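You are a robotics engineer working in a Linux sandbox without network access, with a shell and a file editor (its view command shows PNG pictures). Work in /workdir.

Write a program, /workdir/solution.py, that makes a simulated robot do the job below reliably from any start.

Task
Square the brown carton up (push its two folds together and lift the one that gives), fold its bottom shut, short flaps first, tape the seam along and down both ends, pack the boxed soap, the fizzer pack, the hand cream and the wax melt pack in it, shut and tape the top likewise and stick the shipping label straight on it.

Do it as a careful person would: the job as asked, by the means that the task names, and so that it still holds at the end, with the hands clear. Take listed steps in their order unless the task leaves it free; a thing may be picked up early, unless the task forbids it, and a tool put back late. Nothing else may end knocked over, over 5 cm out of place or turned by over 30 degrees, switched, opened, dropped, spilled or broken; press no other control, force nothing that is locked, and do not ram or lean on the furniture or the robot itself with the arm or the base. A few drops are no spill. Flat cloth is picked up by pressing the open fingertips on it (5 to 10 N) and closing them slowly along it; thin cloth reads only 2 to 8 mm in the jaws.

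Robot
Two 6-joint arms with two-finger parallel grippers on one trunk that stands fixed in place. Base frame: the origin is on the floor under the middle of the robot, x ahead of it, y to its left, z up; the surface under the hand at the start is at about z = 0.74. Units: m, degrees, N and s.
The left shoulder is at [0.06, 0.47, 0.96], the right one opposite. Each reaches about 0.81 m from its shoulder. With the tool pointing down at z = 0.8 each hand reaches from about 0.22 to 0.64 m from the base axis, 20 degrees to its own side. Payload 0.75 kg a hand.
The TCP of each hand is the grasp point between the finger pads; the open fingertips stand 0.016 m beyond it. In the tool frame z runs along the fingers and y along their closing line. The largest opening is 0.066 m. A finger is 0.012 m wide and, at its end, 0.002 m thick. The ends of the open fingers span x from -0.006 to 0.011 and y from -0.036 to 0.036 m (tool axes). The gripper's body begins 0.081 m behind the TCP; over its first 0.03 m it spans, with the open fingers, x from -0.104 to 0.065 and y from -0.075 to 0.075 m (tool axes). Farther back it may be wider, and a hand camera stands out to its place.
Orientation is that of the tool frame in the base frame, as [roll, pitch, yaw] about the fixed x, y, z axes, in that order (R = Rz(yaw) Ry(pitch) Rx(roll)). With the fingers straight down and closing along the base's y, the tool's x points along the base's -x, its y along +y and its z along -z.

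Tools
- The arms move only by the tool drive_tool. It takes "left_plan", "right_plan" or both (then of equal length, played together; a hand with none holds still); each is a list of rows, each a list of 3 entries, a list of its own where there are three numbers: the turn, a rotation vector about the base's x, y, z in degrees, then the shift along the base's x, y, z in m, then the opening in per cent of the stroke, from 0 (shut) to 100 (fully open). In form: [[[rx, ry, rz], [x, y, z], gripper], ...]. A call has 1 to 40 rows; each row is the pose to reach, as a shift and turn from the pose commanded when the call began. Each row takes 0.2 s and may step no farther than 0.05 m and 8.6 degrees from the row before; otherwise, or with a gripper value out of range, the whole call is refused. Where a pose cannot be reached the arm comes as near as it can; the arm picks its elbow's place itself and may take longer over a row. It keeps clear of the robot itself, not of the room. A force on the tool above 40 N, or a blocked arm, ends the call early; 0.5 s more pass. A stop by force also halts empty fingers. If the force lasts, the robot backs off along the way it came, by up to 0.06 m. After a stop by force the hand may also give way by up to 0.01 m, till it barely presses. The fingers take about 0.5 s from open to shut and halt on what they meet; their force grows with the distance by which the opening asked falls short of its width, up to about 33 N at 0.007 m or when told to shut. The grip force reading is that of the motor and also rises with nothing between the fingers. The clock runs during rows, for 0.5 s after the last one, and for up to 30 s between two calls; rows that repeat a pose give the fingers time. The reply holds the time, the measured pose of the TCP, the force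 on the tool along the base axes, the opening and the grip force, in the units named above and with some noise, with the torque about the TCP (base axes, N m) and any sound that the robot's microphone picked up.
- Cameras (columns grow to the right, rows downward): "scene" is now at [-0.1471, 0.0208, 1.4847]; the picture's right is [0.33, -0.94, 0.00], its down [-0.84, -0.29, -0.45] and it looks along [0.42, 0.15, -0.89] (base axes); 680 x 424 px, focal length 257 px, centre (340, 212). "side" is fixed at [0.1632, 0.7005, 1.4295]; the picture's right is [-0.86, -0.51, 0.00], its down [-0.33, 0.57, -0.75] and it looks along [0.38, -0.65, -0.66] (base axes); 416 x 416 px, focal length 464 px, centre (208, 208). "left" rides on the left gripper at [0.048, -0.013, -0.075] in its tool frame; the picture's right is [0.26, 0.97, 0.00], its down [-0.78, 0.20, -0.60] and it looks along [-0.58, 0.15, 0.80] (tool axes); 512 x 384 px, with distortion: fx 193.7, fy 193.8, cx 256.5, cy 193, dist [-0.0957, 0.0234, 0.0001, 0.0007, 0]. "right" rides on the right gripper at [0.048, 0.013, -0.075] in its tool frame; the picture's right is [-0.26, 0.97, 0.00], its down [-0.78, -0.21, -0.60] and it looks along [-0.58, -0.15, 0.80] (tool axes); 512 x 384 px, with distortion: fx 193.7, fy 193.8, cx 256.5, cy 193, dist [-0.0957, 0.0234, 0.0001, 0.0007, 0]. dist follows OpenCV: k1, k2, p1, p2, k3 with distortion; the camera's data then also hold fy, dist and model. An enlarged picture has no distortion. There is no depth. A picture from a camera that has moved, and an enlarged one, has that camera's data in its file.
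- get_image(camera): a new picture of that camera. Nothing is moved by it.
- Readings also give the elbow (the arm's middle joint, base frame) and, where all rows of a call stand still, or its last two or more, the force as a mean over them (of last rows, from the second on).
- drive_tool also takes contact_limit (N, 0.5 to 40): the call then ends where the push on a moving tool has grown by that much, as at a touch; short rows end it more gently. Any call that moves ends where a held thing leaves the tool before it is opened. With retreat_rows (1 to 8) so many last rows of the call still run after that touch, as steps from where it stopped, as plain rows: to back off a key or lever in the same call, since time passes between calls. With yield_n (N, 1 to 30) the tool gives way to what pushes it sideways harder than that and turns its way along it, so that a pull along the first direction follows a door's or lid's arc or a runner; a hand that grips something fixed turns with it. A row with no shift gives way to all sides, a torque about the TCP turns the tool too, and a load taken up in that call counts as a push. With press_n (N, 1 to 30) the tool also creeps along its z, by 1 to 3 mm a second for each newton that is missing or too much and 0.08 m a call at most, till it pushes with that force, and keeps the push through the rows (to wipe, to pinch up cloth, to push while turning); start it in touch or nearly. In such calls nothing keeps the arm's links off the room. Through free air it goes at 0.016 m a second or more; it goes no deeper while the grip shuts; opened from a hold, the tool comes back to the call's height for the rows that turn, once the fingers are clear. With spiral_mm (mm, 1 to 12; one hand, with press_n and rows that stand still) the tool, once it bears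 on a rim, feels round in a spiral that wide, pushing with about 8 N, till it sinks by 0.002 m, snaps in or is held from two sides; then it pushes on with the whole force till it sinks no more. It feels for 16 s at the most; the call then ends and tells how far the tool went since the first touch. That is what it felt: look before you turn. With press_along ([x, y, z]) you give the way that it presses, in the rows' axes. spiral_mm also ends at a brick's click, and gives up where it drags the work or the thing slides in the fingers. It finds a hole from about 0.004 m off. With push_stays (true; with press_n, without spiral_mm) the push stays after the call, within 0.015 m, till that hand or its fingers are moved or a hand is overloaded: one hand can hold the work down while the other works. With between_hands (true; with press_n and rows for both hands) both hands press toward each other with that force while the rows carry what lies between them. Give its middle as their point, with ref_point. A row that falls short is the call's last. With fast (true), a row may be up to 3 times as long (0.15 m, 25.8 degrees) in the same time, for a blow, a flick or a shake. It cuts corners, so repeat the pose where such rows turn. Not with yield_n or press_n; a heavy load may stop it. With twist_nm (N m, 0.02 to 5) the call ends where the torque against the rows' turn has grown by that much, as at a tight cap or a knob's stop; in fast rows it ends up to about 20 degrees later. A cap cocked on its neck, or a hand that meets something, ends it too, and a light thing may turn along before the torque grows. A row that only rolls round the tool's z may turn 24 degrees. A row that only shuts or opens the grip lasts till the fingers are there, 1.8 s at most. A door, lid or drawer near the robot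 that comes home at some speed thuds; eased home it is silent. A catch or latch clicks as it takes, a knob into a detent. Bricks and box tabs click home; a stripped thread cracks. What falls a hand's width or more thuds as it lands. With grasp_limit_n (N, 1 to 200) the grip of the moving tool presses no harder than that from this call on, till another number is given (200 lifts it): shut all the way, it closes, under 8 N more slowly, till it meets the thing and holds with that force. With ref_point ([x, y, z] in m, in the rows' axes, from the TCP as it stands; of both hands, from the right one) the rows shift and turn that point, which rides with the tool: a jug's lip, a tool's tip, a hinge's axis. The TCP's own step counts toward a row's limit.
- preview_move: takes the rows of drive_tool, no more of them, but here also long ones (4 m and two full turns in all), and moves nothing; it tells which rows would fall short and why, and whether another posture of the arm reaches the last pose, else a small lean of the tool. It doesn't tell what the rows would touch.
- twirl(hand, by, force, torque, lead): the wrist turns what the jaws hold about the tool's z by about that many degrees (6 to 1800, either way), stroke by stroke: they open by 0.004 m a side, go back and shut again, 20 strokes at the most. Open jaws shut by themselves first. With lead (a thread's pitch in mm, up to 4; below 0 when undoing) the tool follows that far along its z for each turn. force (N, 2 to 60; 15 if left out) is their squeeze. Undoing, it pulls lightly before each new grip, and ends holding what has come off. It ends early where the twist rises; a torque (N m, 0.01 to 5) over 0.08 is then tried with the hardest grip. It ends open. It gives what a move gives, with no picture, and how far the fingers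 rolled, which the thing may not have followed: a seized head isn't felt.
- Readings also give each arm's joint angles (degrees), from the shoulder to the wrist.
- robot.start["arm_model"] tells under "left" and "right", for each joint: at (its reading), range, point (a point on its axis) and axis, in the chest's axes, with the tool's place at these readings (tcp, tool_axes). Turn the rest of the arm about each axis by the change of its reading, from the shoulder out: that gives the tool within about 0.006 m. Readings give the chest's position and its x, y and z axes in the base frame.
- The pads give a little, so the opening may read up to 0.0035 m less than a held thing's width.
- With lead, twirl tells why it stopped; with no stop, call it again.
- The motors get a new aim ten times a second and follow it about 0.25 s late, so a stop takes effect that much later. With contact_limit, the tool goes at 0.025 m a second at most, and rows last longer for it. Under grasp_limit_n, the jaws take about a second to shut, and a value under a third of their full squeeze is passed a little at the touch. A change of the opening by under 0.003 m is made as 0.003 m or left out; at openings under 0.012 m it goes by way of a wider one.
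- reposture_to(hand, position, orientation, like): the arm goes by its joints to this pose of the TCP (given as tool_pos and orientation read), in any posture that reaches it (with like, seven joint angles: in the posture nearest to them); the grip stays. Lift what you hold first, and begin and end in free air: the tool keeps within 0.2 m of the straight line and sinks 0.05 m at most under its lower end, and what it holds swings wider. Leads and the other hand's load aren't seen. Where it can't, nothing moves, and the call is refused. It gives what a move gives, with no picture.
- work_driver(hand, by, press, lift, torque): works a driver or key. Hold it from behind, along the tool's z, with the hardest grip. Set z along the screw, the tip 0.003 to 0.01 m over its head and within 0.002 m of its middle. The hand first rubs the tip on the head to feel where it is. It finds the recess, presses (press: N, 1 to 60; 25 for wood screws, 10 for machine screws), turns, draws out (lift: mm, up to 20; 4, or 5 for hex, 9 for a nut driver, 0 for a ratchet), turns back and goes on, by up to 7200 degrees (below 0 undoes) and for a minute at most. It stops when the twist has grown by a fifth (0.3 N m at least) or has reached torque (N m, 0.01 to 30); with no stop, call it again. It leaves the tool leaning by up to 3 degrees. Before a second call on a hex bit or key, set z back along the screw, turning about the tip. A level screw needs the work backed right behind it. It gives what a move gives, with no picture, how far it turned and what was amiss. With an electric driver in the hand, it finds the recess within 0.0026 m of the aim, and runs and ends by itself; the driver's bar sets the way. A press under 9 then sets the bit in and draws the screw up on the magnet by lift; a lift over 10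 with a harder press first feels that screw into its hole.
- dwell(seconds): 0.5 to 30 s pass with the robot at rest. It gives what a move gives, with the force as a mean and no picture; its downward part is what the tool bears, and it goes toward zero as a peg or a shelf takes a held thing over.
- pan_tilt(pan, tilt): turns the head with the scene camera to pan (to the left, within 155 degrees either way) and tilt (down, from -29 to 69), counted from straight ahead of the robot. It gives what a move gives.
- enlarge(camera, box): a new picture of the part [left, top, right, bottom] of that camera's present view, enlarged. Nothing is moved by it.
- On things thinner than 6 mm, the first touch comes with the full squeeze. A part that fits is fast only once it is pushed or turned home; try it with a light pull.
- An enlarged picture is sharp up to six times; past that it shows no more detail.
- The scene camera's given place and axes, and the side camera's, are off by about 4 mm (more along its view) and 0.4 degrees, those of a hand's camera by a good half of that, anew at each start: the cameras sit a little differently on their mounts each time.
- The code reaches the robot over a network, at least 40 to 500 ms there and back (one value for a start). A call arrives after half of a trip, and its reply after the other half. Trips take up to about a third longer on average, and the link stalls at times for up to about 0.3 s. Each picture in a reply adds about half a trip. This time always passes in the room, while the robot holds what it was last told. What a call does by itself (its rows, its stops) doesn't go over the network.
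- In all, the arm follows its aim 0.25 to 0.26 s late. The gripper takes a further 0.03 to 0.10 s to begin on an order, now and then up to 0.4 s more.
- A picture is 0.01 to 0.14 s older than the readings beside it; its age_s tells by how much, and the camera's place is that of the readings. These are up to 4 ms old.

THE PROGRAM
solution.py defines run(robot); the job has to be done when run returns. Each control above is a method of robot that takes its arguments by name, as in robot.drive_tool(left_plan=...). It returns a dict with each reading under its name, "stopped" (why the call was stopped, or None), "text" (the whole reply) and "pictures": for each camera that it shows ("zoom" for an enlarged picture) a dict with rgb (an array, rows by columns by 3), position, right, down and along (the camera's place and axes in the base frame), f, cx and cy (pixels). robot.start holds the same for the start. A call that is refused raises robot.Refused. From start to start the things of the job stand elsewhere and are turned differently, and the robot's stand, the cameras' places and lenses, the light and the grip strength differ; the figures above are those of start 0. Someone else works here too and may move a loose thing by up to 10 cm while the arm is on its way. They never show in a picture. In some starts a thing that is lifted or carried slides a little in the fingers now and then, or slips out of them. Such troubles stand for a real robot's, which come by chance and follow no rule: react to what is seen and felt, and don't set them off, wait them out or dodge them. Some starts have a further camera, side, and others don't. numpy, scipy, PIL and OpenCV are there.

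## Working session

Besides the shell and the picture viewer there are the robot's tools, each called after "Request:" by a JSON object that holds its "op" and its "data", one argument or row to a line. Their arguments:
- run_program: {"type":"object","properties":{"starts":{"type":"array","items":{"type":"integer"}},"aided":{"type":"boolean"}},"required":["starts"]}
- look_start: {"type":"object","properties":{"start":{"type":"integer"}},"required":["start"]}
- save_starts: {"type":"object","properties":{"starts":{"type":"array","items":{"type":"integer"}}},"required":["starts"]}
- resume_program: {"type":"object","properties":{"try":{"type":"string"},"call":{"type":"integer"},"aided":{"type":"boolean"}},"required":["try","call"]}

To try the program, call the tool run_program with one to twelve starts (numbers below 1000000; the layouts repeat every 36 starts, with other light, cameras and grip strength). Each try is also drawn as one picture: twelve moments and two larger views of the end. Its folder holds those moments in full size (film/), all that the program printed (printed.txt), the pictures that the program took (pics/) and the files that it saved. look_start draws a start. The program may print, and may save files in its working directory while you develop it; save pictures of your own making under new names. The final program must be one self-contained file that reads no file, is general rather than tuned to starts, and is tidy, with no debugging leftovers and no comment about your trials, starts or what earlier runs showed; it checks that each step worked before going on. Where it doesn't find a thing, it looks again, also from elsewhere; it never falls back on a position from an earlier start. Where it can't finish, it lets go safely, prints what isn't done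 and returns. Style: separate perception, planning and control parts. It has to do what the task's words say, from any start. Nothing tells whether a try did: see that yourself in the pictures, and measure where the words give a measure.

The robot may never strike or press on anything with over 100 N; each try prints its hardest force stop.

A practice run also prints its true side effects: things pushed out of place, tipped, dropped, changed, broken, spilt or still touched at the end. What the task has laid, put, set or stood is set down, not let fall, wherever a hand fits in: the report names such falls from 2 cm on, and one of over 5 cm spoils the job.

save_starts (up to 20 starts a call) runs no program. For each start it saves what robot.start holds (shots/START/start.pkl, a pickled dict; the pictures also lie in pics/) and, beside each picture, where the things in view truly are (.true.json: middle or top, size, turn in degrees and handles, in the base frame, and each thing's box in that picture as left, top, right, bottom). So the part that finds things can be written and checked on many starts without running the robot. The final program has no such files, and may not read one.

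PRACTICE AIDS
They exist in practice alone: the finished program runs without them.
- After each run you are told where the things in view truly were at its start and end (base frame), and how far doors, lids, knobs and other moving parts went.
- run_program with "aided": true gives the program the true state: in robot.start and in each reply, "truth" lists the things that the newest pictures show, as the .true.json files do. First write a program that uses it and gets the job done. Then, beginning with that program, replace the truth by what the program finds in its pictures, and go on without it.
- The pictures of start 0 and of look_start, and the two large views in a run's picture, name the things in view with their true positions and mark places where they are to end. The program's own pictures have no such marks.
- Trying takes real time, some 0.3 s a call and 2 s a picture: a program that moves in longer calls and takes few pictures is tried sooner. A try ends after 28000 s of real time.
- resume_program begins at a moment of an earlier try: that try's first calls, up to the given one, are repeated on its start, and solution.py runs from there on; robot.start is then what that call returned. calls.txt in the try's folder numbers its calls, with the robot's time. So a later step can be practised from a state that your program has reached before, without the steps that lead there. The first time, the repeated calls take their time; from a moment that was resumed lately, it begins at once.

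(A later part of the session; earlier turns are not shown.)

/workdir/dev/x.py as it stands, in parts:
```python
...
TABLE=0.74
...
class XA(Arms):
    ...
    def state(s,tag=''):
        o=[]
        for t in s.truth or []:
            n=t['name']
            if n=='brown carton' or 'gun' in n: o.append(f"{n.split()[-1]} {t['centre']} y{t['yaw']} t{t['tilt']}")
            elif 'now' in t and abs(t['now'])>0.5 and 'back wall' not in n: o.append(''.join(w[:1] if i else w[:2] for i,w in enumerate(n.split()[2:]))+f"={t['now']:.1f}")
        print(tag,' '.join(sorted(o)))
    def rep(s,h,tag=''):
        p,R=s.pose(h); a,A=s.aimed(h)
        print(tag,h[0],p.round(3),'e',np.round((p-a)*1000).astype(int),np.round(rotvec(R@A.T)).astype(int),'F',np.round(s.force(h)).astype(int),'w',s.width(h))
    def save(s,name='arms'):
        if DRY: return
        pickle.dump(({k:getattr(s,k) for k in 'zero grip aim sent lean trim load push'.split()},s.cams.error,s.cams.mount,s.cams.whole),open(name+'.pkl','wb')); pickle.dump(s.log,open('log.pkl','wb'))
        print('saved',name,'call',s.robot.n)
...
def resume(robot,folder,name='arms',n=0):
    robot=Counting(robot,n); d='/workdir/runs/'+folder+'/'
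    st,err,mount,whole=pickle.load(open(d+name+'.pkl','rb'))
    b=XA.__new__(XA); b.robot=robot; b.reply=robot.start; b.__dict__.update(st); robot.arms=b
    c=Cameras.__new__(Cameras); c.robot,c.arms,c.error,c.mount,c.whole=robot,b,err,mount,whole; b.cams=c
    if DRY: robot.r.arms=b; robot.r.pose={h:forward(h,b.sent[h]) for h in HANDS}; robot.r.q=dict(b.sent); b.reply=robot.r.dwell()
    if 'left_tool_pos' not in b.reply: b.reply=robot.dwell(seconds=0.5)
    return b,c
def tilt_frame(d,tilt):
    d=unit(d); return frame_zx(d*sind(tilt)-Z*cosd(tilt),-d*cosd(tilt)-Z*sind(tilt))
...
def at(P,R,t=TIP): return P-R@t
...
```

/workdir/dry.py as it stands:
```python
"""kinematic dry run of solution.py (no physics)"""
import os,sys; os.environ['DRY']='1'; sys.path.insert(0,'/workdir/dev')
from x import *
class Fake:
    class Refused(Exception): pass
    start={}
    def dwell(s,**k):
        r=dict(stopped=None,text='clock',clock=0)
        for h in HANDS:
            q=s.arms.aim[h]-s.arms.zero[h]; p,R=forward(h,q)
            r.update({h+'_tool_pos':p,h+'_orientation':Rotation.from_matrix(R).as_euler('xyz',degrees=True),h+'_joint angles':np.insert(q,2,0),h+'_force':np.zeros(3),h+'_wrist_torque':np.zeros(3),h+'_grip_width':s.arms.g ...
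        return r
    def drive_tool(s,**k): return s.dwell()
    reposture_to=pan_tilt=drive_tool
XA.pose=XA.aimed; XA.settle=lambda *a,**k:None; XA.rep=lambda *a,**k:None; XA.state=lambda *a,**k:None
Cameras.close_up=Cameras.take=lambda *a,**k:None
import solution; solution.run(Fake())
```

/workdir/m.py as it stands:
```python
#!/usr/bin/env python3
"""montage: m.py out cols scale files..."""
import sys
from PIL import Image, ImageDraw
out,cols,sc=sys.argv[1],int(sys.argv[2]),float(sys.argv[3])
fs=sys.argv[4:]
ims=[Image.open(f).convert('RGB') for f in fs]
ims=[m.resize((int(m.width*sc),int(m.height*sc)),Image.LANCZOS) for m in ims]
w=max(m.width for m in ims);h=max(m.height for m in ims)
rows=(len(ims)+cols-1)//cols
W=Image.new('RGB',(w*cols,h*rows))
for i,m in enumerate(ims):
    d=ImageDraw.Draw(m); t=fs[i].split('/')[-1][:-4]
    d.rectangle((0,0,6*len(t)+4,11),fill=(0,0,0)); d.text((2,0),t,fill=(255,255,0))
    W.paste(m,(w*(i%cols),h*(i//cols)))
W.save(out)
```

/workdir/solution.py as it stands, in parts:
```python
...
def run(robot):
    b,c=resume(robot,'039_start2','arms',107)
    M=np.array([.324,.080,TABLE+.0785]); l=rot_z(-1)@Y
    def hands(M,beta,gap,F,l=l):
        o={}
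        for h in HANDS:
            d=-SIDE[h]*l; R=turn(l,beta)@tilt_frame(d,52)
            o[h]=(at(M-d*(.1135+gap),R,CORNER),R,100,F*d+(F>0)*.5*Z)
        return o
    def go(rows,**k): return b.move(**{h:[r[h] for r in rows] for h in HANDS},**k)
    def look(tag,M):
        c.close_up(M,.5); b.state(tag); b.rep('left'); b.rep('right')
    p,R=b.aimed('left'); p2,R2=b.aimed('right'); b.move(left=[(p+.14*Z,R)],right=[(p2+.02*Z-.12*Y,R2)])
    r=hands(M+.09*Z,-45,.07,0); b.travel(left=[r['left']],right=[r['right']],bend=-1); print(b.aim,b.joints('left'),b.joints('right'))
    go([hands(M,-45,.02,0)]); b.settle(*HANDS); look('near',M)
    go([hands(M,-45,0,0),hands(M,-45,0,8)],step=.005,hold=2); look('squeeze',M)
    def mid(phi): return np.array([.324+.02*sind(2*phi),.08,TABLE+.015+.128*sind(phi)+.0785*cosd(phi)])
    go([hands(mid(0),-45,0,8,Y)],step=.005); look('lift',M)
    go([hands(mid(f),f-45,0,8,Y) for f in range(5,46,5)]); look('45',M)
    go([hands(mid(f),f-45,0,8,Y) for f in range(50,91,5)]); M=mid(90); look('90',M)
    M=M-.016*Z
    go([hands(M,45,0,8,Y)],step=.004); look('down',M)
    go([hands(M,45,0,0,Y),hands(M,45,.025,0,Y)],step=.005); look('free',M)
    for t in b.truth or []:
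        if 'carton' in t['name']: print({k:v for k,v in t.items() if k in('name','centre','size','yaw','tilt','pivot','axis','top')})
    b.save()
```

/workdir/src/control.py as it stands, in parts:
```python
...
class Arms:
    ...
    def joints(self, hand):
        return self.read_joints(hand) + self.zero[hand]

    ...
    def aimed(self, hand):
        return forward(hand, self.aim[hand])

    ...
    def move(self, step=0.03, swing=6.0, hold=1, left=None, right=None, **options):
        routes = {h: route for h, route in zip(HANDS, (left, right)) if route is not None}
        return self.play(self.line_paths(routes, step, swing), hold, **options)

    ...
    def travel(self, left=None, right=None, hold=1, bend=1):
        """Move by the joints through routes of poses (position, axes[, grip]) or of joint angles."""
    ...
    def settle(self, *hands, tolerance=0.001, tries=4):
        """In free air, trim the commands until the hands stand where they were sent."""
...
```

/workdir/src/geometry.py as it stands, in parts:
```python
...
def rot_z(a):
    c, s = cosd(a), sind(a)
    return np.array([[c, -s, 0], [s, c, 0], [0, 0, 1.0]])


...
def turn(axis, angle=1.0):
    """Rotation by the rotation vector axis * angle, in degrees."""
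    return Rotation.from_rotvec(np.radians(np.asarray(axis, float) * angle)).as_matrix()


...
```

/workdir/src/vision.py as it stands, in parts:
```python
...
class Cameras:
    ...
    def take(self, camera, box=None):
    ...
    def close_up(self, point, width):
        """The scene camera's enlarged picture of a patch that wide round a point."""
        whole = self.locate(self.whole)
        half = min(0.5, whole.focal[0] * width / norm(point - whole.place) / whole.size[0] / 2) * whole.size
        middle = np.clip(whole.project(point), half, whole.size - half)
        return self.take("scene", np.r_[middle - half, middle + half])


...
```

Request:
{"op": "resume_program", "data": {
  "try": "039_start2",
  "call": 107,
  "aided": true
}}

```text
start 2: the program ran to its end; ended at 234 s after 24 calls; force stops 0; side effects: none; picture: runs/040_start2/film.png
truly, at the start (base frame, m): brown carton middle [0.343, 0.183, 0.742], turned -87.0 degrees; boxed soap middle [0.705, 0.406, 0.763], turned 171.0 degrees; brown carton inside top [0.298, 0.18, 0.818], turned -87.0 degrees; fizzer pack middle [0.603, 0.423, 0.767], turned 171.0 degrees; hand cream middle [0.69, 0.325, 0.764], turned 171.0 degrees; wax melt pack middle [0.587, 0.344, 0.761], turned 171.0 degrees; shipping label middle [0.366, -0.224, 0.815], turned -88.0 degrees; pink rosette middle [0.488, 0.524, 0.786], turned -90.0 degrees; brown carton back bottom flap middle [0.262, 0.028, 0.751], turned to 0.0 degrees (shut 90.0, open 0.0); brown carton back wall middle [0.351, 0.033, 0.751], turned to 178.0 degrees (shut 90.0, open 0.0); hat box price card middle [0.562, 0.52, 0.783], turned -90.0 degrees; brown carton back top flap middle [0.44, 0.038, 0.751], turned to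 0.0 degrees (shut 90.0, open 0.0); brown carton front bottom flap middle [0.254, 0.178, 0.742], turned to 0.0 degrees (shut 90.0, open 0.0); brown carton left bottom flap middle [0.256, 0.213, 0.748], turned to 0.0 degrees (shut 90.0, open 0.0); greeting card pick middle [0.628, 0.522, 0.805], turned -90.0 degrees; brown carton left wall middle [0.341, 0.218, 0.748], turned to 2.0 degrees (shut 90.0, open 0.0)
truly, at the end (base frame, m): brown carton middle [0.313, 0.107, 0.742], turned -98.0 degrees; boxed soap middle [0.705, 0.406, 0.763], turned 171.0 degrees; fizzer pack middle [0.603, 0.423, 0.767], turned 171.0 degrees; hand cream middle [0.69, 0.325, 0.764], turned 171.0 degrees; wax melt pack middle [0.587, 0.344, 0.761], turned 171.0 degrees; shipping label middle [0.366, -0.224, 0.815], turned -88.0 degrees; brown carton left wall middle [0.326, 0.202, 0.817], turned to 77.4 degrees (shut 90.0, open 0.0); brown carton right wall middle [0.296, -0.02, 0.817], turned to 77.4 degrees (shut 90.0, open 0.0); brown carton right top flap middle [0.38, -0.031, 0.816], turned to 0.0 degrees (shut 90.0, open 0.0); brown carton left bottom flap middle [0.242, 0.213, 0.817], turned to 0.0 degrees (shut 90.0, open 0.0); brown carton left top flap middle [0.41, 0.19, 0.817], turned to 0.0 degrees (shut 90.0, open 0.0); brown carton right bottom flap middle [0.212, -0.009, 0.816], turned to 0.0 degrees (shut 90.0, open 0.0); brown carton back wall middle [0.309, 0.075, 0.892], turned to 102.6 degrees (shut 90.0, open 0.0); brown carton back top flap middle [0.397, 0.063, 0.892], turned to 0.0 degrees (shut 90.0, open 0.0); brown carton back bottom flap middle [0.221, 0.086, 0.892], turned to 0.0 degrees (shut 90.0, open 0.0); label feeder middle [0.392, -0.222, 0.777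], turned -88.0 degrees
truly, parts that move: brown carton back bottom flap turns from 90 (shut) to 0 (open) degrees: 0 at the start, 0 to 0 on the way, 0 at the end; brown carton back wall turns from 90 (shut) to 0 (open) degrees: 178 at the start, 45 to 178 on the way, 102.6 at the end; brown carton back top flap turns from 90 (shut) to 0 (open) degrees: 0 at the start, 0 to 0 on the way, 0 at the end; brown carton front bottom flap turns from 90 (shut) to 0 (open) degrees: 0 at the start, -0.5 to 0.2 on the way, -0.5 at the end; brown carton left bottom flap turns from 90 (shut) to 0 (open) degrees: 0 at the start, 0 to 0 on the way, 0 at the end; brown carton left wall turns from 90 (shut) to 0 (open) degrees: 2 at the start, 2 to 135 on the way, 77.4 at the end; brown carton right wall turns from 90 (shut) to 0 (open) degrees: 82.1 at the start, 58.6 to 135 on the way, 77.4 at the end; brown carton left top flap turns from 90 (shut) to 0 (open) degrees: 0 at the start, 0 to 0 on the way, 0 at the end
 0.083, 0.744] y-89.0 t1 lew=85.6 riw=85.6
 l [0.319 0.207 0.821] e [-3 -3 -1] [ 0  0 -1] F [-2  8  0] w 0.0656
 r [ 0.319 -0.048  0.824] e [1 2 1] [0 0 0] F [-2 -8  2] w 0.0655
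lift carton [0.334, 0.088, 0.771] y-85.0 t15 lew=68.8 riw=68.8
 l [0.316 0.201 0.843] e [-4 -9  6] [-1 -1 -2] F [ 2  1 -4] w 0.0656
 r [ 0.314 -0.042  0.841] e [-6  8  4] [1 0 1] F [ 0  1 -4] w 0.0655
45 carton [0.326, 0.112, 0.759] y-89.0 t9 lew=68.4 riw=68.4
 l [0.337 0.199 0.91 ] e [ -7 -11   3] [-1  0 -2] F [-2  1  2] w 0.0657
 r [ 0.335 -0.041  0.909] e [-9  9  3] [1 0 1] F [-4 -3  1] w 0.0655
90 carton [0.312, 0.114, 0.767] y-97.0 t13 lew=59.4 riw=59.4
 l [0.323 0.202 0.89 ] e [-4 -8  3] [-1  0 -1] F [-4  3  2] w 0.0656
 r [ 0.319 -0.041  0.89 ] e [-9  9  3] [1 0 1] F [-4 -4  1] w 0.0655
down carton [0.313, 0.11, 0.767] y-98.0 t13 lew=58.6 riw=58.6
 l [0.325 0.202 0.874] e [-3 -8  3] [-1  0 -1] F [0 2 3] w 0.0656
 r [ 0.319 -0.041  0.873] e [-9  9  2] [0 0 1] F [-1 -2  2] w 0.0655
free carton [0.313, 0.107, 0.742] y-98.0 t0 lew=77.4 riw=77.4
 l [0.327 0.234 0.871] e [-1 -1  1] [0 0 0] F [ 4 -1 -2] w 0.0656
 r [ 0.328 -0.075  0.868] e [ 0  0 -2] [0 0 0] F [ 4  3 -3] w 0.0655
{'name': 'brown carton', 'centre': [0.313, 0.107, 0.742], 'size': [0.22, 0.101, 0.004], 'yaw': -98.0, 'tilt': 0}
{'name': 'brown carton left wall', 'centre': [0.326, 0.202, 0.817], 'axis': [-0.99, 0.13, 0.0], 'pivot': [0.324, 0.184, 0.89]}
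{'name': 'brown carton right wall', 'centre': [0.296, -0.02, 0.817], 'axis': [-0.99, 0.13, 0.0], 'pivot': [0.299, -0.002, 0.744]}
{'name': 'brown carton right top flap', 'centre': [0.38, -0.031, 0.816], 'axis': [-0.03, -0.22, 0.98], 'pivot': [0.343, -0.026, 0.816]}
{'name': 'brown carton left bottom flap', 'centre': [0.242, 0.213, 0.817], 'axis': [-0.03, -0.22, 0.98], 'pivot': [0.279, 0.208, 0.817]}
{'name': 'brown carton left top flap', 'centre': [0.41, 0.19, 0.817], 'axis': [0.03, 0.22, -0.98], 'pivot': [0.372, 0.195, 0.817]}
{'name': 'brown carton right bottom flap', 'centre': [0.212, -0.009, 0.816], 'axis': [0.03, 0.22, -0.98], 'pivot': [0.25, -0.014, 0.816]}
{'name': 'brown carton back wall', 'centre': [0.309, 0.075, 0.892], 'axis': [-0.99, 0.13, 0.0], 'pivot': [0.294, -0.034, 0.89]}
{'name': 'brown carton back top flap', 'centre': [0.397, 0.063, 0.892], 'axis': [0.13, 0.99, 0.0], 'pivot': [0.359, 0.068, 0.892]}
{'name': 'brown carton back bottom flap', 'centre': [0.221, 0.086, 0.892], 'axis': [-0.13, -0.99, 0.0], 'pivot': [0.259, 0.081, 0.892]}
saved arms call 131
```

```bash
cd /workdir; head -8 runs/040_start2/printed.txt | cut -c1-260; ls runs/040_start2/pics/*.png; python3 m.py /tmp/m.png 3 0.6 $(ls runs/040_start2/pics/*.png | head -6)
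```

```text
{'left': array([  9.816 ,  -3.802 , 155.496 , -68.6254, -49.8687, -22.3893]), 'right': array([ 49.2967,   6.4999, 140.6719, -18.3756, -32.3013, -40.8184])} [  9.4832  -3.8584 155.956  -68.6591 -49.5882 -22.2832] [ 49.1155   5.8375 140.7446 -18.0426 -31.9509 -4
near carton [0.324, 0.086, 0.742] y-91.0 t0 lew=85.2 riw=85.2
 l [0.323 0.229 0.823] e [ 0 -1  1] [0 0 0] F [-1  2 -4] w 0.0656
 r [ 0.319 -0.07   0.82 ] e [ 1  0 -2] [0 0 0] F [ 0 -2  0] w 0.0655
squeeze carton [0.327, 0.083, 0.744] y-89.0 t1 lew=85.6 riw=85.6
 l [0.319 0.207 0.821] e [-3 -3 -1] [ 0  0 -1] F [-2  8  0] w 0.0656
 r [ 0.319 -0.048  0.824] e [1 2 1] [0 0 0] F [-2 -8  2] w 0.0655
lift carton [0.334, 0.088, 0.771] y-85.0 t15 lew=68.8 riw=68.8
runs/040_start2/pics/136_zoom.png
runs/040_start2/pics/149_zoom.png
runs/040_start2/pics/151_zoom.png
runs/040_start2/pics/154_zoom.png
runs/040_start2/pics/156_zoom.png
runs/040_start2/pics/158_zoom.png
runs/040_start2/pics/160_zoom.png
runs/040_start2/pics/162_zoom.png
```

View /tmp/m.png

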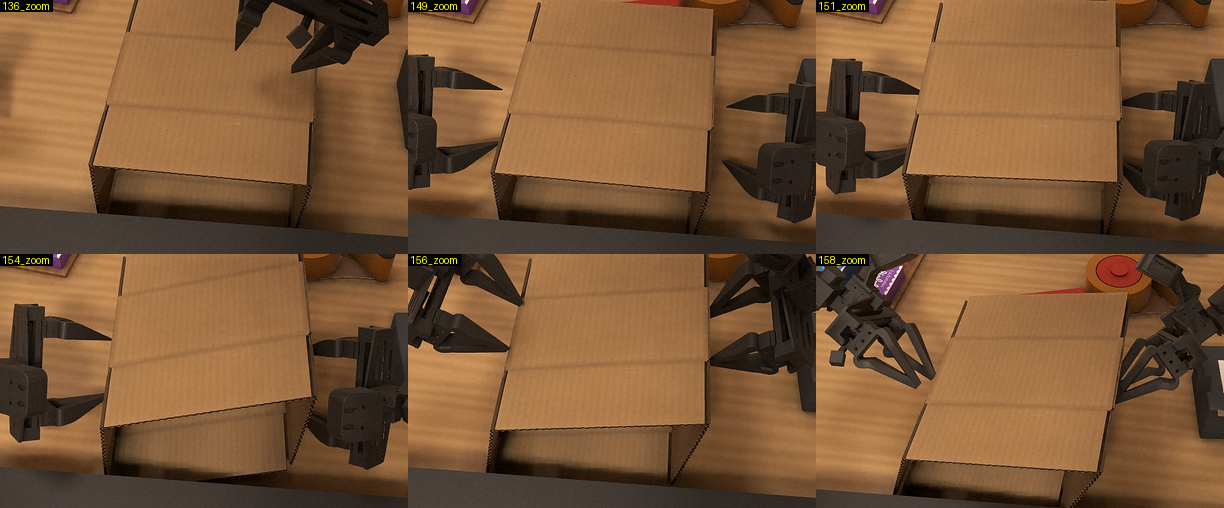

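```bash
cd /workdir; ls runs/040_start2/film; tail -26 runs/040_start2/calls.txt | cut -c1-100 | sed -n 8,18p; python3 -c "
from PIL import Image
im=Image.open('runs/040_start2/film/'+sorted(__import__('os').listdir('runs/040_start2/film'))[6]); print(im.size)"
```

```text
00_162s.png
01_171s.png
02_171s.png
03_181s.png
04_181s.png
05_199s.png
06_199s.png
07_212s.png
08_212s.png
09_223s.png
10_223s.png
11_234s.png
113 212.0 s drive_tool
114 214.0 s drive_tool
115 214.9 s drive_tool
116 216.3 s drive_tool
117 217.7 s drive_tool
118 219.1 s drive_tool
119 219.1 s enlarge
120 221.5 s drive_tool
121 221.6 s enlarge
122 223.4 s drive_tool
123 223.5 s enlarge
(640, 400)
```

```bash
cd /workdir; python3 m.py /tmp/m.png 2 1.0 runs/040_start2/pics/151_zoom.png runs/040_start2/film/09_223s.png
```

```text
(no output)
```

View /tmp/m.png

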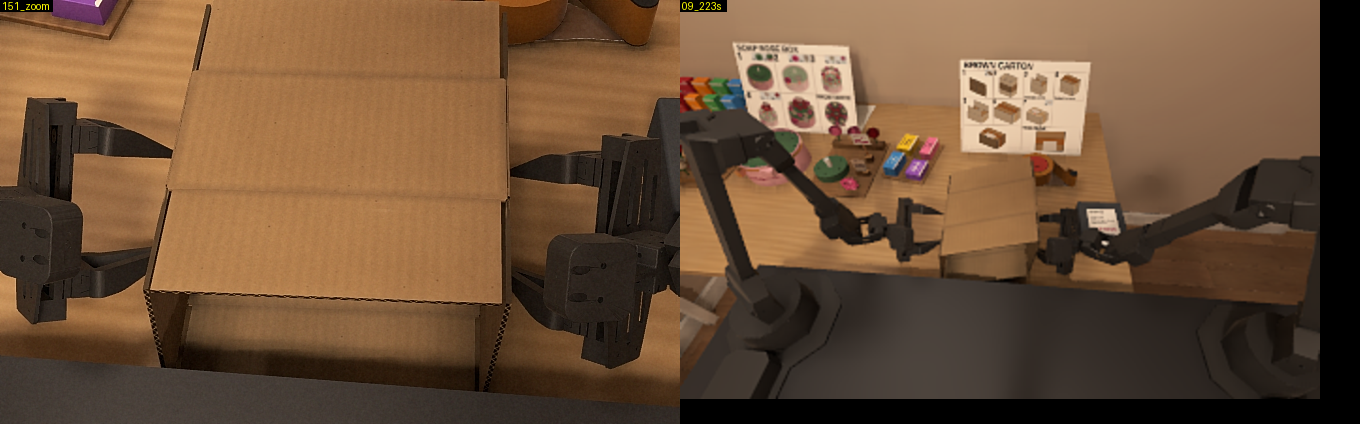

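```bash
cd /workdir; python3 - <<'E'
s=open('solution.py').read()
a=s.index("    go([hands(M,-45,.02,0)])")
s=s[:a].replace("; print(b.aim,b.joints('left'),b.joints('right'))","")+'''    go([hands(M,-45,.02,0)]); b.settle(*HANDS); c.close_up(M,.5); b.save('near')
    def wait(tag):
        b.reply=b.robot.dwell(seconds=3); c.close_up(M,.5); b.state(tag)
    go([hands(M,-45,0,0),hands(M,-45,0,4)],step=.003,hold=2); look('squeeze',M); wait('3s')
    for k in(1,2,3):
        M=M+.005*Z; go([hands(M,-45,0,4)],step=.002); look('lift',M); wait('3s')
    c.take('left'); c.take('right')
'''
open('solution.py','w').write(s)
E
python3 dry.py | tail -5
```

```text
(no output)
```

Request:
{"op": "resume_program", "data": {
  "try": "039_start2",
  "call": 107,
  "aided": true
}}

```text
start 2: the program ran to its end; ended at 238 s after 27 calls; force stops 0; side effects: order carton right is still touched; order carton left is still touched; picture: runs/041_start2/film.png
truly, at the start (base frame, m): brown carton middle [0.343, 0.183, 0.742], turned -87.0 degrees; boxed soap middle [0.705, 0.406, 0.763], turned 171.0 degrees; brown carton inside top [0.298, 0.18, 0.818], turned -87.0 degrees; fizzer pack middle [0.603, 0.423, 0.767], turned 171.0 degrees; hand cream middle [0.69, 0.325, 0.764], turned 171.0 degrees; wax melt pack middle [0.587, 0.344, 0.761], turned 171.0 degrees; shipping label middle [0.366, -0.224, 0.815], turned -88.0 degrees; pink rosette middle [0.488, 0.524, 0.786], turned -90.0 degrees; brown carton back bottom flap middle [0.262, 0.028, 0.751], turned to 0.0 degrees (shut 90.0, open 0.0); brown carton back wall middle [0.351, 0.033, 0.751], turned to 178.0 degrees (shut 90.0, open 0.0); hat box price card middle [0.562, 0.52, 0.783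], turned -90.0 degrees; brown carton back top flap middle [0.44, 0.038, 0.751], turned to 0.0 degrees (shut 90.0, open 0.0); brown carton front bottom flap middle [0.254, 0.178, 0.742], turned to 0.0 degrees (shut 90.0, open 0.0); brown carton left bottom flap middle [0.256, 0.213, 0.748], turned to 0.0 degrees (shut 90.0, open 0.0); greeting card pick middle [0.628, 0.522, 0.805], turned -90.0 degrees; brown carton left wall middle [0.341, 0.218, 0.748], turned to 2.0 degrees (shut 90.0, open 0.0)
truly, at the end (base frame, m): brown carton middle [0.328, 0.085, 0.742], turned -88.0 degrees; boxed soap middle [0.705, 0.406, 0.763], turned 171.0 degrees; fizzer pack middle [0.603, 0.423, 0.767], turned 171.0 degrees; hand cream middle [0.69, 0.325, 0.764], turned 171.0 degrees; wax melt pack middle [0.587, 0.344, 0.761], turned 171.0 degrees; shipping label middle [0.366, -0.224, 0.815], turned -88.0 degrees; brown carton left wall middle [0.324, 0.192, 0.819], turned to 86.4 degrees (shut 90.0, open 0.0); brown carton right wall middle [0.334, -0.032, 0.818], turned to 86.4 degrees (shut 90.0, open 0.0); brown carton right bottom flap middle [0.249, -0.035, 0.818], turned to -0.0 degrees (shut 90.0, open 0.0); brown carton left bottom flap middle [0.239, 0.188, 0.819], turned to 0.0 degrees (shut 90.0, open 0.0); brown carton left top flap middle [0.409, 0.195, 0.819], turned to 0.0 degrees (shut 90.0, open 0.0); brown carton right top flap middle [0.418, -0.028, 0.818], turned to -0.0 degrees (shut 90.0, open 0.0); brown carton back wall middle [0.329, 0.075, 0.895], turned to 93.6 degrees (shut 90.0, open 0.0); brown carton back bottom flap middle [0.24, 0.072, 0.895], turned to 0.0 degrees (shut 90.0, open 0.0); brown carton back top flap middle [0.418, 0.079, 0.895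], turned to 0.0 degrees (shut 90.0, open 0.0); brown carton front bottom flap middle [0.24, 0.081, 0.742], turned to 0.2 degrees (shut 90.0, open 0.0)
truly, parts that move: brown carton back bottom flap turns from 90 (shut) to 0 (open) degrees: 0 at the start, 0 to 0 on the way, 0 at the end; brown carton back wall turns from 90 (shut) to 0 (open) degrees: 178 at the start, 93.6 to 178 on the way, 93.6 at the end; brown carton back top flap turns from 90 (shut) to 0 (open) degrees: 0 at the start, 0 to 0 on the way, 0 at the end; brown carton front bottom flap turns from 90 (shut) to 0 (open) degrees: 0 at the start, 0 to 0.2 on the way, 0.2 at the end; brown carton left bottom flap turns from 90 (shut) to 0 (open) degrees: 0 at the start, 0 to 0 on the way, 0 at the end; brown carton left wall turns from 90 (shut) to 0 (open) degrees: 2 at the start, 2 to 86.4 on the way, 86.4 at the end; brown carton right wall turns from 90 (shut) to 0 (open) degrees: 85.2 at the start, 85.2 to 86.4 on the way, 86.4 at the end; brown carton right bottom flap turns from 90 (shut) to 0 (open) degrees: -0 at the start, -0 to -0 on the way, -0 at the end
saved near call 116
squeeze carton [0.329, 0.085, 0.742] y-87.0 t0 lew=86.0 riw=86.0
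 l [0.321 0.207 0.821] e [-2 -3 -1] [0 0 0] F [-1  4  0] w 0.0656
 r [ 0.319 -0.048  0.824] e [1 2 2] [0 0 0] F [ 0 -4  1] w 0.0655
3s carton [0.329, 0.085, 0.742] y-87.0 t0 lew=86.0 riw=86.0
lift carton [0.329, 0.085, 0.742] y-87.0 t0 lew=86.0 riw=86.0
 l [0.32  0.206 0.83 ] e [-2 -4  3] [ 0 -1 -1] F [ 2  1 -5] w 0.0656
 r [ 0.318 -0.048  0.83 ] e [0 1 2] [0 0 0] F [ 1  0 -4] w 0.0655
3s carton [0.329, 0.085, 0.742] y-87.0 t0 lew=86.1 riw=86.1
lift carton [0.329, 0.085, 0.742] y-87.0 t0 lew=86.3 riw=86.3
 l [0.321 0.206 0.835] e [-2 -3  3] [ 0 -1 -1] F [ 1  2 -5] w 0.0656
 r [ 0.317 -0.048  0.833] e [-1  2  1] [0 0 0] F [ 1 -1 -4] w 0.0655
3s carton [0.329, 0.085, 0.742] y-87.0 t0 lew=86.3 riw=86.3
lift carton [0.329, 0.085, 0.742] y-88.0 t0 lew=86.4 riw=86.4
 l [0.321 0.206 0.84 ] e [-2 -4  2] [ 0 -1 -1] F [ 2  3 -5] w 0.0656
 r [ 0.317 -0.048  0.839] e [-1  1  2] [0 0 0] F [ 1 -1 -4] w 0.0655
3s carton [0.329, 0.085, 0.742] y-88.0 t0 lew=86.4 riw=86.4
```

```bash
cd /workdir; cat > solution.py <<'E'
import sys; sys.path.insert(0,'/workdir/dev')
from x import *
CORNER=np.array([-.006,0,.016])
def run(robot):
    b,c=resume(robot,'041_start2','near',116)
    M=np.array([.324,.080,TABLE+.0785]); l=rot_z(-1)@Y
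    def hands(M,beta,gap,F,l=l):
        o={}
        for h in HANDS:
            d=-SIDE[h]*l; R=turn(l,beta)@tilt_frame(d,52)
            o[h]=(at(M-d*(.1115+gap),R,CORNER),R,100,F*d)
        return o
    def go(rows,**k): return b.move(**{h:[r[h] for r in rows] for h in HANDS},**k)
    def look(tag,M):
        c.close_up(M,.5); b.state(tag); b.rep('left'); b.rep('right')
    def wait(tag):
        b.reply=b.robot.dwell(seconds=3); c.close_up(M,.5); b.state(tag)
    go([hands(M,-45,0,0),hands(M,-45,0,8)],step=.003,hold=2); look('squeeze',M); wait('3s')
    go([hands(M,-45,0,14)],step=.003,hold=2); look('squeeze',M); wait('3s')
    for k in(1,2):
        M=M+.005*Z; go([hands(M,-45,0,14)],step=.002); look('lift',M); wait('3s')
    c.take('left'); c.take('right')
E
python3 dry.py | tail -5
```

```text
(no output)
```

Request:
{"op": "resume_program", "data": {
  "try": "041_start2",
  "call": 116,
  "aided": true
}}

```text
start 2: the program ran to its end; ended at 238 s after 18 calls; force stops 0; side effects: order carton right is still touched; order carton left is still touched; picture: runs/042_start2/film.png
truly, at the start (base frame, m): brown carton middle [0.343, 0.183, 0.742], turned -87.0 degrees; boxed soap middle [0.705, 0.406, 0.763], turned 171.0 degrees; brown carton inside top [0.298, 0.18, 0.818], turned -87.0 degrees; fizzer pack middle [0.603, 0.423, 0.767], turned 171.0 degrees; hand cream middle [0.69, 0.325, 0.764], turned 171.0 degrees; wax melt pack middle [0.587, 0.344, 0.761], turned 171.0 degrees; shipping label middle [0.366, -0.224, 0.815], turned -88.0 degrees; pink rosette middle [0.488, 0.524, 0.786], turned -90.0 degrees; brown carton back bottom flap middle [0.262, 0.028, 0.751], turned to 0.0 degrees (shut 90.0, open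 0.0); brown carton back wall middle [0.351, 0.033, 0.751], turned to 178.0 degrees (shut 90.0, open 0.0); hat box price card middle [0.562, 0.52, 0.783], turned -90.0 degrees; brown carton back top flap middle [0.44, 0.038, 0.751], turned to 0.0 degrees (shut 90.0, open 0.0); brown carton front bottom flap middle [0.254, 0.178, 0.742], turned to 0.0 degrees (shut 90.0, open 0.0); brown carton left bottom flap middle [0.256, 0.213, 0.748], turned to 0.0 degrees (shut 90.0, open 0.0); greeting card pick middle [0.628, 0.522, 0.805], turned -90.0 degrees; brown carton left wall middle [0.341, 0.218, 0.748], turned to 2.0 degrees (shut 90.0, open 0.0)
truly, at the end (base frame, m): brown carton middle [0.336, 0.092, 0.789], turned -83.0 degrees; boxed soap middle [0.705, 0.406, 0.763], turned 171.0 degrees; fizzer pack middle [0.603, 0.423, 0.767], turned 171.0 degrees; hand cream middle [0.69, 0.325, 0.764], turned 171.0 degrees; wax melt pack middle [0.587, 0.344, 0.761], turned 171.0 degrees; shipping label middle [0.366, -0.224, 0.815], turned -88.0 degrees; brown carton left wall middle [0.325, 0.18, 0.817], turned to 54.1 degrees (shut 90.0, open 0.0); brown carton left bottom flap middle [0.241, 0.169, 0.817], turned to 0.0 degrees (shut 90.0, open 0.0); brown carton right bottom flap middle [0.265, -0.031, 0.911], turned to -0.0 degrees (shut 90.0, open 0.0); brown carton right wall middle [0.35, -0.021, 0.911], turned to 54.1 degrees (shut 90.0, open 0.0); brown carton left top flap middle [0.41, 0.19, 0.817], turned to 0.0 degrees (shut 90.0, open 0.0); brown carton front bottom flap middle [0.248, 0.081, 0.789], turned to 0.2 degrees (shut 90.0, open 0.0); brown carton back bottom flap middle [0.251, 0.056, 0.94], turned to 0.0 degrees (shut 90.0, open 0.0);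 brown carton back wall middle [0.339, 0.067, 0.94], turned to 125.9 degrees (shut 90.0, open 0.0); brown carton right top flap middle [0.434, -0.011, 0.911], turned to -0.0 degrees (shut 90.0, open 0.0); brown carton front top flap middle [0.424, 0.103, 0.789], turned to 0.0 degrees (shut 90.0, open 0.0)
truly, parts that move: brown carton back bottom flap turns from 90 (shut) to 0 (open) degrees: 0 at the start, 0 to 0 on the way, 0 at the end; brown carton back wall turns from 90 (shut) to 0 (open) degrees: 178 at the start, 94 to 178 on the way, 125.9 at the end; brown carton back top flap turns from 90 (shut) to 0 (open) degrees: 0 at the start, 0 to 0 on the way, 0 at the end; brown carton front bottom flap turns from 90 (shut) to 0 (open) degrees: 0 at the start, 0 to 0.2 on the way, 0.2 at the end; brown carton left bottom flap turns from 90 (shut) to 0 (open) degrees: 0 at the start, 0 to 0 on the way, 0 at the end; brown carton left wall turns from 90 (shut) to 0 (open) degrees: 2 at the start, 2 to 86 on the way, 54.1 at the end; brown carton right wall turns from 90 (shut) to 0 (open) degrees: 85.2 at the start, 53.9 to 86 on the way, 54.1 at the end; brown carton right bottom flap turns from 90 (shut) to 0 (open) degrees: -0 at the start, -0 to -0 on the way, -0 at the end
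squeeze carton [0.326, 0.082, 0.746] y-89.0 t2 lew=85.9 riw=85.9
 l [0.322 0.207 0.821] e [-1 -1 -1] [0 0 0] F [-2  9  2] w 0.0656
 r [ 0.319 -0.047  0.823] e [0 1 1] [0 0 0] F [-1 -9  1] w 0.0655
3s carton [0.333, 0.086, 0.772] y-85.0 t16 lew=67.0 riw=67.0
squeeze carton [0.337, 0.09, 0.786] y-83.0 t24 lew=55.6 riw=55.6
 l [0.312 0.193 0.825] e [-11 -15   3] [-1 -1 -3] F [-1  4  2] w 0.0656
 r [ 0.304 -0.032  0.828] e [-14  16   6] [ 1 -1  2] F [ 0 -3 -1] w 0.0655
3s carton [0.337, 0.091, 0.787] y-82.0 t25 lew=54.7 riw=54.7
lift carton [0.337, 0.091, 0.789] y-83.0 t25 lew=53.9 riw=53.9
 l [0.312 0.191 0.834] e [-11 -17   7] [-1 -1 -4] F [ 2  0 -5] w 0.0656
 r [ 0.304 -0.03   0.838] e [-14  17  11] [ 2 -1  2] F [ 2  2 -4] w 0.0655
3s carton [0.337, 0.091, 0.789] y-83.0 t25 lew=54.1 riw=54.1
lift carton [0.336, 0.092, 0.789] y-83.0 t26 lew=53.9 riw=53.9
 l [0.311 0.191 0.839] e [-12 -17   7] [-1 -1 -4] F [ 1 -1 -4] w 0.0656
 r [ 0.304 -0.03   0.843] e [-15  17  11] [ 2 -1  3] F [ 2  2 -4] w 0.0655
3s carton [0.336, 0.092, 0.789] y-83.0 t25 lew=54.1 riw=54.1
```

```bash
cd /workdir
cat > solution.py <<'E'
import sys; sys.path.insert(0,'/workdir/dev')
from x import *
def run(robot):
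    b,c=resume(robot,'039_start2','arms',107)
    M=np.array([.324,.075,TABLE+.157])
    p2,R2=b.aimed('right'); b.move(right=[(p2+.02*Z-.15*Y,R2)])
    p,R=b.aimed('left'); b.move(left=[(p+.2*Z,R)])
    for name,R,t,g in[('open corner 52',tilt_frame(-Y,52),np.array([-.006,0,.016]),100),('open corner 10',tilt_frame(-Y,10),np.array([.011,0,.016]),100),('shut 10',tilt_frame(-Y,10),np.array([.011,0,.016]),0),('shut 45',tilt_frame(-Y,45),np.array([.011,0,.016]),0)]:
        if '52' in name: R=tilt_frame(-Y,38); t=np.array([.011,0,.016])
        b.move(left=[(at(M+.04*Z,R,t),R,g)],hold=3); b.move(left=[(at(M+.005*Z,R,t),R),(at(M,R,t),R,g,-5*Z)],step=.008); c.close_up(M,.5); b.state(name); b.rep('left')
        b.move(left=[(at(M+.025*X,R,t),R,g,-5*Z)],step=.004); c.close_up(M,.5); b.state('  +x'); b.rep('left')
        b.move(left=[(at(M-.005*X,R,t),R,g,-5*Z)],step=.004); c.close_up(M,.5); b.state('  -x')
        b.move(left=[(at(M+.04*Z,R,t),R,g,0*Z)],step=.01)
E
python3 dry.py | tail -5
```

```text
(no output)
```

Request:
{"op": "resume_program", "data": {
  "try": "039_start2",
  "call": 107,
  "aided": true
}}

```text
start 2: the program ran to its end; ended at 254 s after 34 calls; force stops 0; side effects: none; picture: runs/043_start2/film.png
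truly, at the start (base frame, m): brown carton middle [0.343, 0.183, 0.742], turned -87.0 degrees; boxed soap middle [0.705, 0.406, 0.763], turned 171.0 degrees; brown carton inside top [0.298, 0.18, 0.818], turned -87.0 degrees; fizzer pack middle [0.603, 0.423, 0.767], turned 171.0 degrees; hand cream middle [0.69, 0.325, 0.764], turned 171.0 degrees; wax melt pack middle [0.587, 0.344, 0.761], turned 171.0 degrees; shipping label middle [0.366, -0.224, 0.815], turned -88.0 degrees; pink rosette middle [0.488, 0.524, 0.786], turned -90.0 degrees; brown carton back bottom flap middle [0.262, 0.028, 0.751], turned to 0.0 degrees (shut 90.0, open 0.0); brown carton back wall middle [0.351, 0.033, 0.751], turned to 178.0 degrees (shut 90.0, open 0.0); hat box price card middle [0.562, 0.52, 0.783], turned -90.0 degrees; brown carton back top flap middle [0.44, 0.038, 0.751], turned to 0.0 degrees (shut 90.0, open 0.0); brown carton front bottom flap middle [0.254, 0.178, 0.742], turned to 0.0 degrees (shut 90.0, open 0.0); brown carton left bottom flap middle [0.256, 0.213, 0.748], turned to 0.0 degrees (shut 90.0, open 0.0); greeting card pick middle [0.628, 0.522, 0.805], turned -90.0 degrees; brown carton left wall middle [0.341, 0.218, 0.748], turned to 2.0 degrees (shut 90.0, open 0.0)
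truly, at the end (base frame, m): brown carton middle [0.337, 0.125, 0.742], turned -91.0 degrees; boxed soap middle [0.705, 0.406, 0.763], turned 171.0 degrees; fizzer pack middle [0.603, 0.423, 0.767], turned 171.0 degrees; hand cream middle [0.69, 0.325, 0.764], turned 171.0 degrees; wax melt pack middle [0.587, 0.344, 0.761], turned 171.0 degrees; shipping label middle [0.366, -0.224, 0.815], turned -88.0 degrees; brown carton back wall middle [0.336, 0.07, 0.885], turned to 111.8 degrees (shut 90.0, open 0.0); brown carton back bottom flap middle [0.247, 0.072, 0.885], turned to 0.0 degrees (shut 90.0, open 0.0); brown carton back top flap middle [0.425, 0.068, 0.885], turned to 0.0 degrees (shut 90.0, open 0.0); brown carton right wall middle [0.334, -0.014, 0.813], turned to 68.2 degrees (shut 90.0, open 0.0); brown carton right bottom flap middle [0.249, -0.012, 0.812], turned to -0.0 degrees (shut 90.0, open 0.0); brown carton left wall middle [0.338, 0.209, 0.814], turned to 68.2 degrees (shut 90.0, open 0.0); brown carton left bottom flap middle [0.254, 0.211, 0.814], turned to 0.0 degrees (shut 90.0, open 0.0); brown carton right top flap middle [0.419, -0.016, 0.812], turned to -0.0 degrees (shut 90.0, open 0.0); brown carton left top flap middle [0.423, 0.208, 0.814], turned to 0.0 degrees (shut 90.0, open 0.0); brown carton front bottom flap middle [0.248, 0.127, 0.742], turned to 0.2 degrees (shut 90.0, open 0.0)
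truly, parts that move: brown carton back bottom flap turns from 90 (shut) to 0 (open) degrees: 0 at the start, 0 to 0 on the way, 0 at the end; brown carton back wall turns from 90 (shut) to 0 (open) degrees: 178 at the start, 94.8 to 178 on the way, 111.8 at the end; brown carton back top flap turns from 90 (shut) to 0 (open) degrees: 0 at the start, 0 to 0 on the way, 0 at the end; brown carton front bottom flap turns from 90 (shut) to 0 (open) degrees: 0 at the start, 0 to 0.2 on the way, 0.2 at the end; brown carton left bottom flap turns from 90 (shut) to 0 (open) degrees: 0 at the start, 0 to 0 on the way, 0 at the end; brown carton left wall turns from 90 (shut) to 0 (open) degrees: 2 at the start, 2 to 85.2 on the way, 68.2 at the end; brown carton right wall turns from 90 (shut) to 0 (open) degrees: 85.2 at the start, 68.1 to 85.2 on the way, 68.2 at the end; brown carton right bottom flap turns from 90 (shut) to 0 (open) degrees: -0 at the start, -0 to -0 on the way, -0 at the end
open corner 52 carton [0.324, 0.086, 0.742] y-91.0 t0 lew=84.2 riw=84.2
 l [0.323 0.077 0.916] e [-1  1  0] [0 0 0] F [ 1  0 11] w 0.0655
  +x carton [0.341, 0.093, 0.742] y-91.0 t1 lew=80.2 riw=80.2
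 l [0.342 0.074 0.915] e [-7 -2 -1] [ 1  1 -1] F [-6  1  8] w 0.0655
  -x carton [0.323, 0.107, 0.742] y-91.0 t0 lew=77.2 riw=77.2
open corner 10 carton [0.322, 0.107, 0.742] y-91.0 t0 lew=76.6 riw=76.6
 l [0.324 0.069 0.912] e [ 0  2 -3] [0 0 0] F [0 0 6] w 0.0655
  +x carton [0.34, 0.121, 0.742] y-90.0 t1 lew=71.3 riw=71.3
 l [0.344 0.069 0.909] e [-5  2 -6] [1 1 0] F [-5  4  2] w 0.0656
  -x carton [0.331, 0.123, 0.742] y-92.0 t0 lew=71.0 riw=71.0
shut 10 carton [0.331, 0.123, 0.742] y-92.0 t0 lew=71.0 riw=71.0
 l [0.324 0.072 0.908] e [ 0  5 -6] [1 0 1] F [1 0 2] w 0.0
  +x carton [0.335, 0.125, 0.742] y-91.0 t0 frtf=0.8 lew=69.6 riw=69.6
 l [0.346 0.071 0.907] e [-3  4 -8] [1 1 1] F [-4  4  0] w 0.0
  -x carton [0.334, 0.125, 0.742] y-91.0 t0 lew=69.0 riw=69.0
shut 45 carton [0.334, 0.125, 0.742] y-91.0 t0 lew=69.0 riw=69.0
 l [0.322 0.083 0.907] e [ -2   5 -10] [1 1 0] F [ 0 -1  3] w 0.0
  +x carton [0.337, 0.125, 0.742] y-91.0 t0 frtf=0.8 lew=68.1 riw=68.1
 l [0.344 0.082 0.906] e [ -5   4 -10] [1 1 0] F [-4  3  1] w 0.0
  -x carton [0.337, 0.125, 0.742] y-91.0 t0 lew=68.2 riw=68.2
```

```bash
cd /workdir; cat > solution.py <<'E'
import sys; sys.path.insert(0,'/workdir/dev')
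from x import *
CORNER=np.array([.011,0,.016])
def run(robot):
    b,c=resume(robot,'039_start2','arms',107)
    M=np.array([.324,.080,TABLE+.0785+.035]); l=rot_z(-1)@Y
    def hands(M,beta,gap,F,l=l):
        o={}
        for h in HANDS:
            d=-SIDE[h]*l; R=turn(l,beta)@tilt_frame(d,52)@rot_z(180)
            o[h]=(at(M-.003*Y-d*(.1135+gap),R,CORNER),R,100,F*d)
        return o
    def go(rows,**k): return b.move(**{h:[r[h] for r in rows] for h in HANDS},**k)
    def look(tag,M):
        c.close_up(M,.5); b.state(tag); b.rep('left'); b.rep('right')
    def wait(tag):
        b.reply=b.robot.dwell(seconds=3); c.close_up(M,.5); b.state(tag)
    p,R=b.aimed('left'); p2,R2=b.aimed('right'); b.move(left=[(p+.14*Z,R)],right=[(p2+.02*Z-.12*Y,R2)])
    r=hands(M+.09*Z,0,.06,0); b.travel(left=[r['left']],right=[r['right']])
    go([hands(M,0,.02,0)]); b.settle(*HANDS); b.save('near')
    go([hands(M,0,0,0),hands(M,0,0,8)],step=.003,hold=2); look('squeeze',M); wait('3s')
    M=M+.02*Z; go([hands(M,0,0,8)],step=.004); look('lift',M); wait('3s'); wait('6s')
    c.take('left'); c.take('right')
E
python3 dry.py | tail -5
```

```text
(no output)
```

Request:
{"op": "resume_program", "data": {
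  "try": "039_start2",
  "call": 107,
  "aided": true
}}

```text
start 2: the program ran to its end; ended at 230 s after 19 calls; force stops 0; side effects: order carton right is still touched; order carton left is still touched; picture: runs/044_start2/film.png
truly, at the start (base frame, m): brown carton middle [0.343, 0.183, 0.742], turned -87.0 degrees; boxed soap middle [0.705, 0.406, 0.763], turned 171.0 degrees; brown carton inside top [0.298, 0.18, 0.818], turned -87.0 degrees; fizzer pack middle [0.603, 0.423, 0.767], turned 171.0 degrees; hand cream middle [0.69, 0.325, 0.764], turned 171.0 degrees; wax melt pack middle [0.587, 0.344, 0.761], turned 171.0 degrees; shipping label middle [0.366, -0.224, 0.815], turned -88.0 degrees; pink rosette middle [0.488, 0.524, 0.786], turned -90.0 degrees; brown carton back bottom flap middle [0.262, 0.028, 0.751], turned to 0.0 degrees (shut 90.0, open 0.0); brown carton back wall middle [0.351, 0.033, 0.751], turned to 178.0 degrees (shut 90.0, open 0.0); hat box price card middle [0.562, 0.52, 0.783], turned -90.0 degrees; brown carton back top flap middle [0.44, 0.038, 0.751], turned to 0.0 degrees (shut 90.0, open 0.0); brown carton front bottom flap middle [0.254, 0.178, 0.742], turned to 0.0 degrees (shut 90.0, open 0.0); brown carton left bottom flap middle [0.256, 0.213, 0.748], turned to 0.0 degrees (shut 90.0, open 0.0); greeting card pick middle [0.628, 0.522, 0.805], turned -90.0 degrees; brown carton left wall middle [0.341, 0.218, 0.748], turned to 2.0 degrees (shut 90.0, open 0.0)
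truly, at the end (base frame, m): brown carton middle [0.326, 0.097, 0.766], turned -90.0 degrees; boxed soap middle [0.705, 0.406, 0.763], turned 171.0 degrees; fizzer pack middle [0.603, 0.423, 0.767], turned 171.0 degrees; hand cream middle [0.69, 0.325, 0.764], turned 171.0 degrees; wax melt pack middle [0.587, 0.344, 0.761], turned 171.0 degrees; shipping label middle [0.366, -0.224, 0.815], turned -88.0 degrees; brown carton right wall middle [0.326, -0.026, 0.866], turned to 66.1 degrees (shut 90.0, open 0.0); brown carton left wall middle [0.326, 0.192, 0.818], turned to 66.1 degrees (shut 90.0, open 0.0); brown carton right bottom flap middle [0.241, -0.026, 0.866], turned to -0.0 degrees (shut 90.0, open 0.0); brown carton left bottom flap middle [0.241, 0.192, 0.818], turned to 0.0 degrees (shut 90.0, open 0.0); brown carton right top flap middle [0.411, -0.026, 0.866], turned to -0.0 degrees (shut 90.0, open 0.0); brown carton left top flap middle [0.411, 0.192, 0.818], turned to 0.0 degrees (shut 90.0, open 0.0); brown carton back wall middle [0.326, 0.069, 0.917], turned to 113.9 degrees (shut 90.0, open 0.0); brown carton back bottom flap middle [0.237, 0.07, 0.917], turned to 0.0 degrees (shut 90.0, open 0.0); brown carton back top flap middle [0.415, 0.069, 0.917], turned to 0.0 degrees (shut 90.0, open 0.0); brown carton front bottom flap middle [0.237, 0.097, 0.767], turned to 0.2 degrees (shut 90.0, open 0.0)
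truly, parts that move: brown carton back bottom flap turns from 90 (shut) to 0 (open) degrees: 0 at the start, 0 to 0 on the way, 0 at the end; brown carton back wall turns from 90 (shut) to 0 (open) degrees: 178 at the start, 94.8 to 178 on the way, 113.9 at the end; brown carton back top flap turns from 90 (shut) to 0 (open) degrees: 0 at the start, 0 to 0 on the way, 0 at the end; brown carton front bottom flap turns from 90 (shut) to 0 (open) degrees: 0 at the start, 0 to 0.2 on the way, 0.2 at the end; brown carton left bottom flap turns from 90 (shut) to 0 (open) degrees: 0 at the start, 0 to 0 on the way, 0 at the end; brown carton left wall turns from 90 (shut) to 0 (open) degrees: 2 at the start, 2 to 85.2 on the way, 66.1 at the end; brown carton right wall turns from 90 (shut) to 0 (open) degrees: 85.2 at the start, 66.1 to 85.2 on the way, 66.1 at the end; brown carton right bottom flap turns from 90 (shut) to 0 (open) degrees: -0 at the start, -0 to -0 on the way, -0 at the end
saved near call 114
squeeze carton [0.324, 0.086, 0.742] y-91.0 t0 lew=85.1 riw=85.1
 l [0.325 0.209 0.854] e [-2 -1 -1] [0 0 0] F [-2  8  1] w 0.0656
 r [ 0.322 -0.054  0.855] e [1 2 0] [0 0 0] F [-2 -9  0] w 0.0655
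3s carton [0.325, 0.093, 0.761] y-90.0 t10 lew=69.4 riw=69.4
lift carton [0.326, 0.096, 0.764] y-90.0 t12 lew=67.5 riw=67.5
 l [0.322 0.202 0.879] e [-4 -8  4] [-1 -1 -1] F [ 0  1 -3] w 0.0656
 r [ 0.317 -0.049  0.879] e [-5  7  4] [1 0 1] F [ 0 -2 -4] w 0.0655
3s carton [0.326, 0.096, 0.765] y-90.0 t12 lew=66.8 riw=66.7
6s carton [0.326, 0.097, 0.766] y-90.0 t13 lew=66.2 riw=66.2
```

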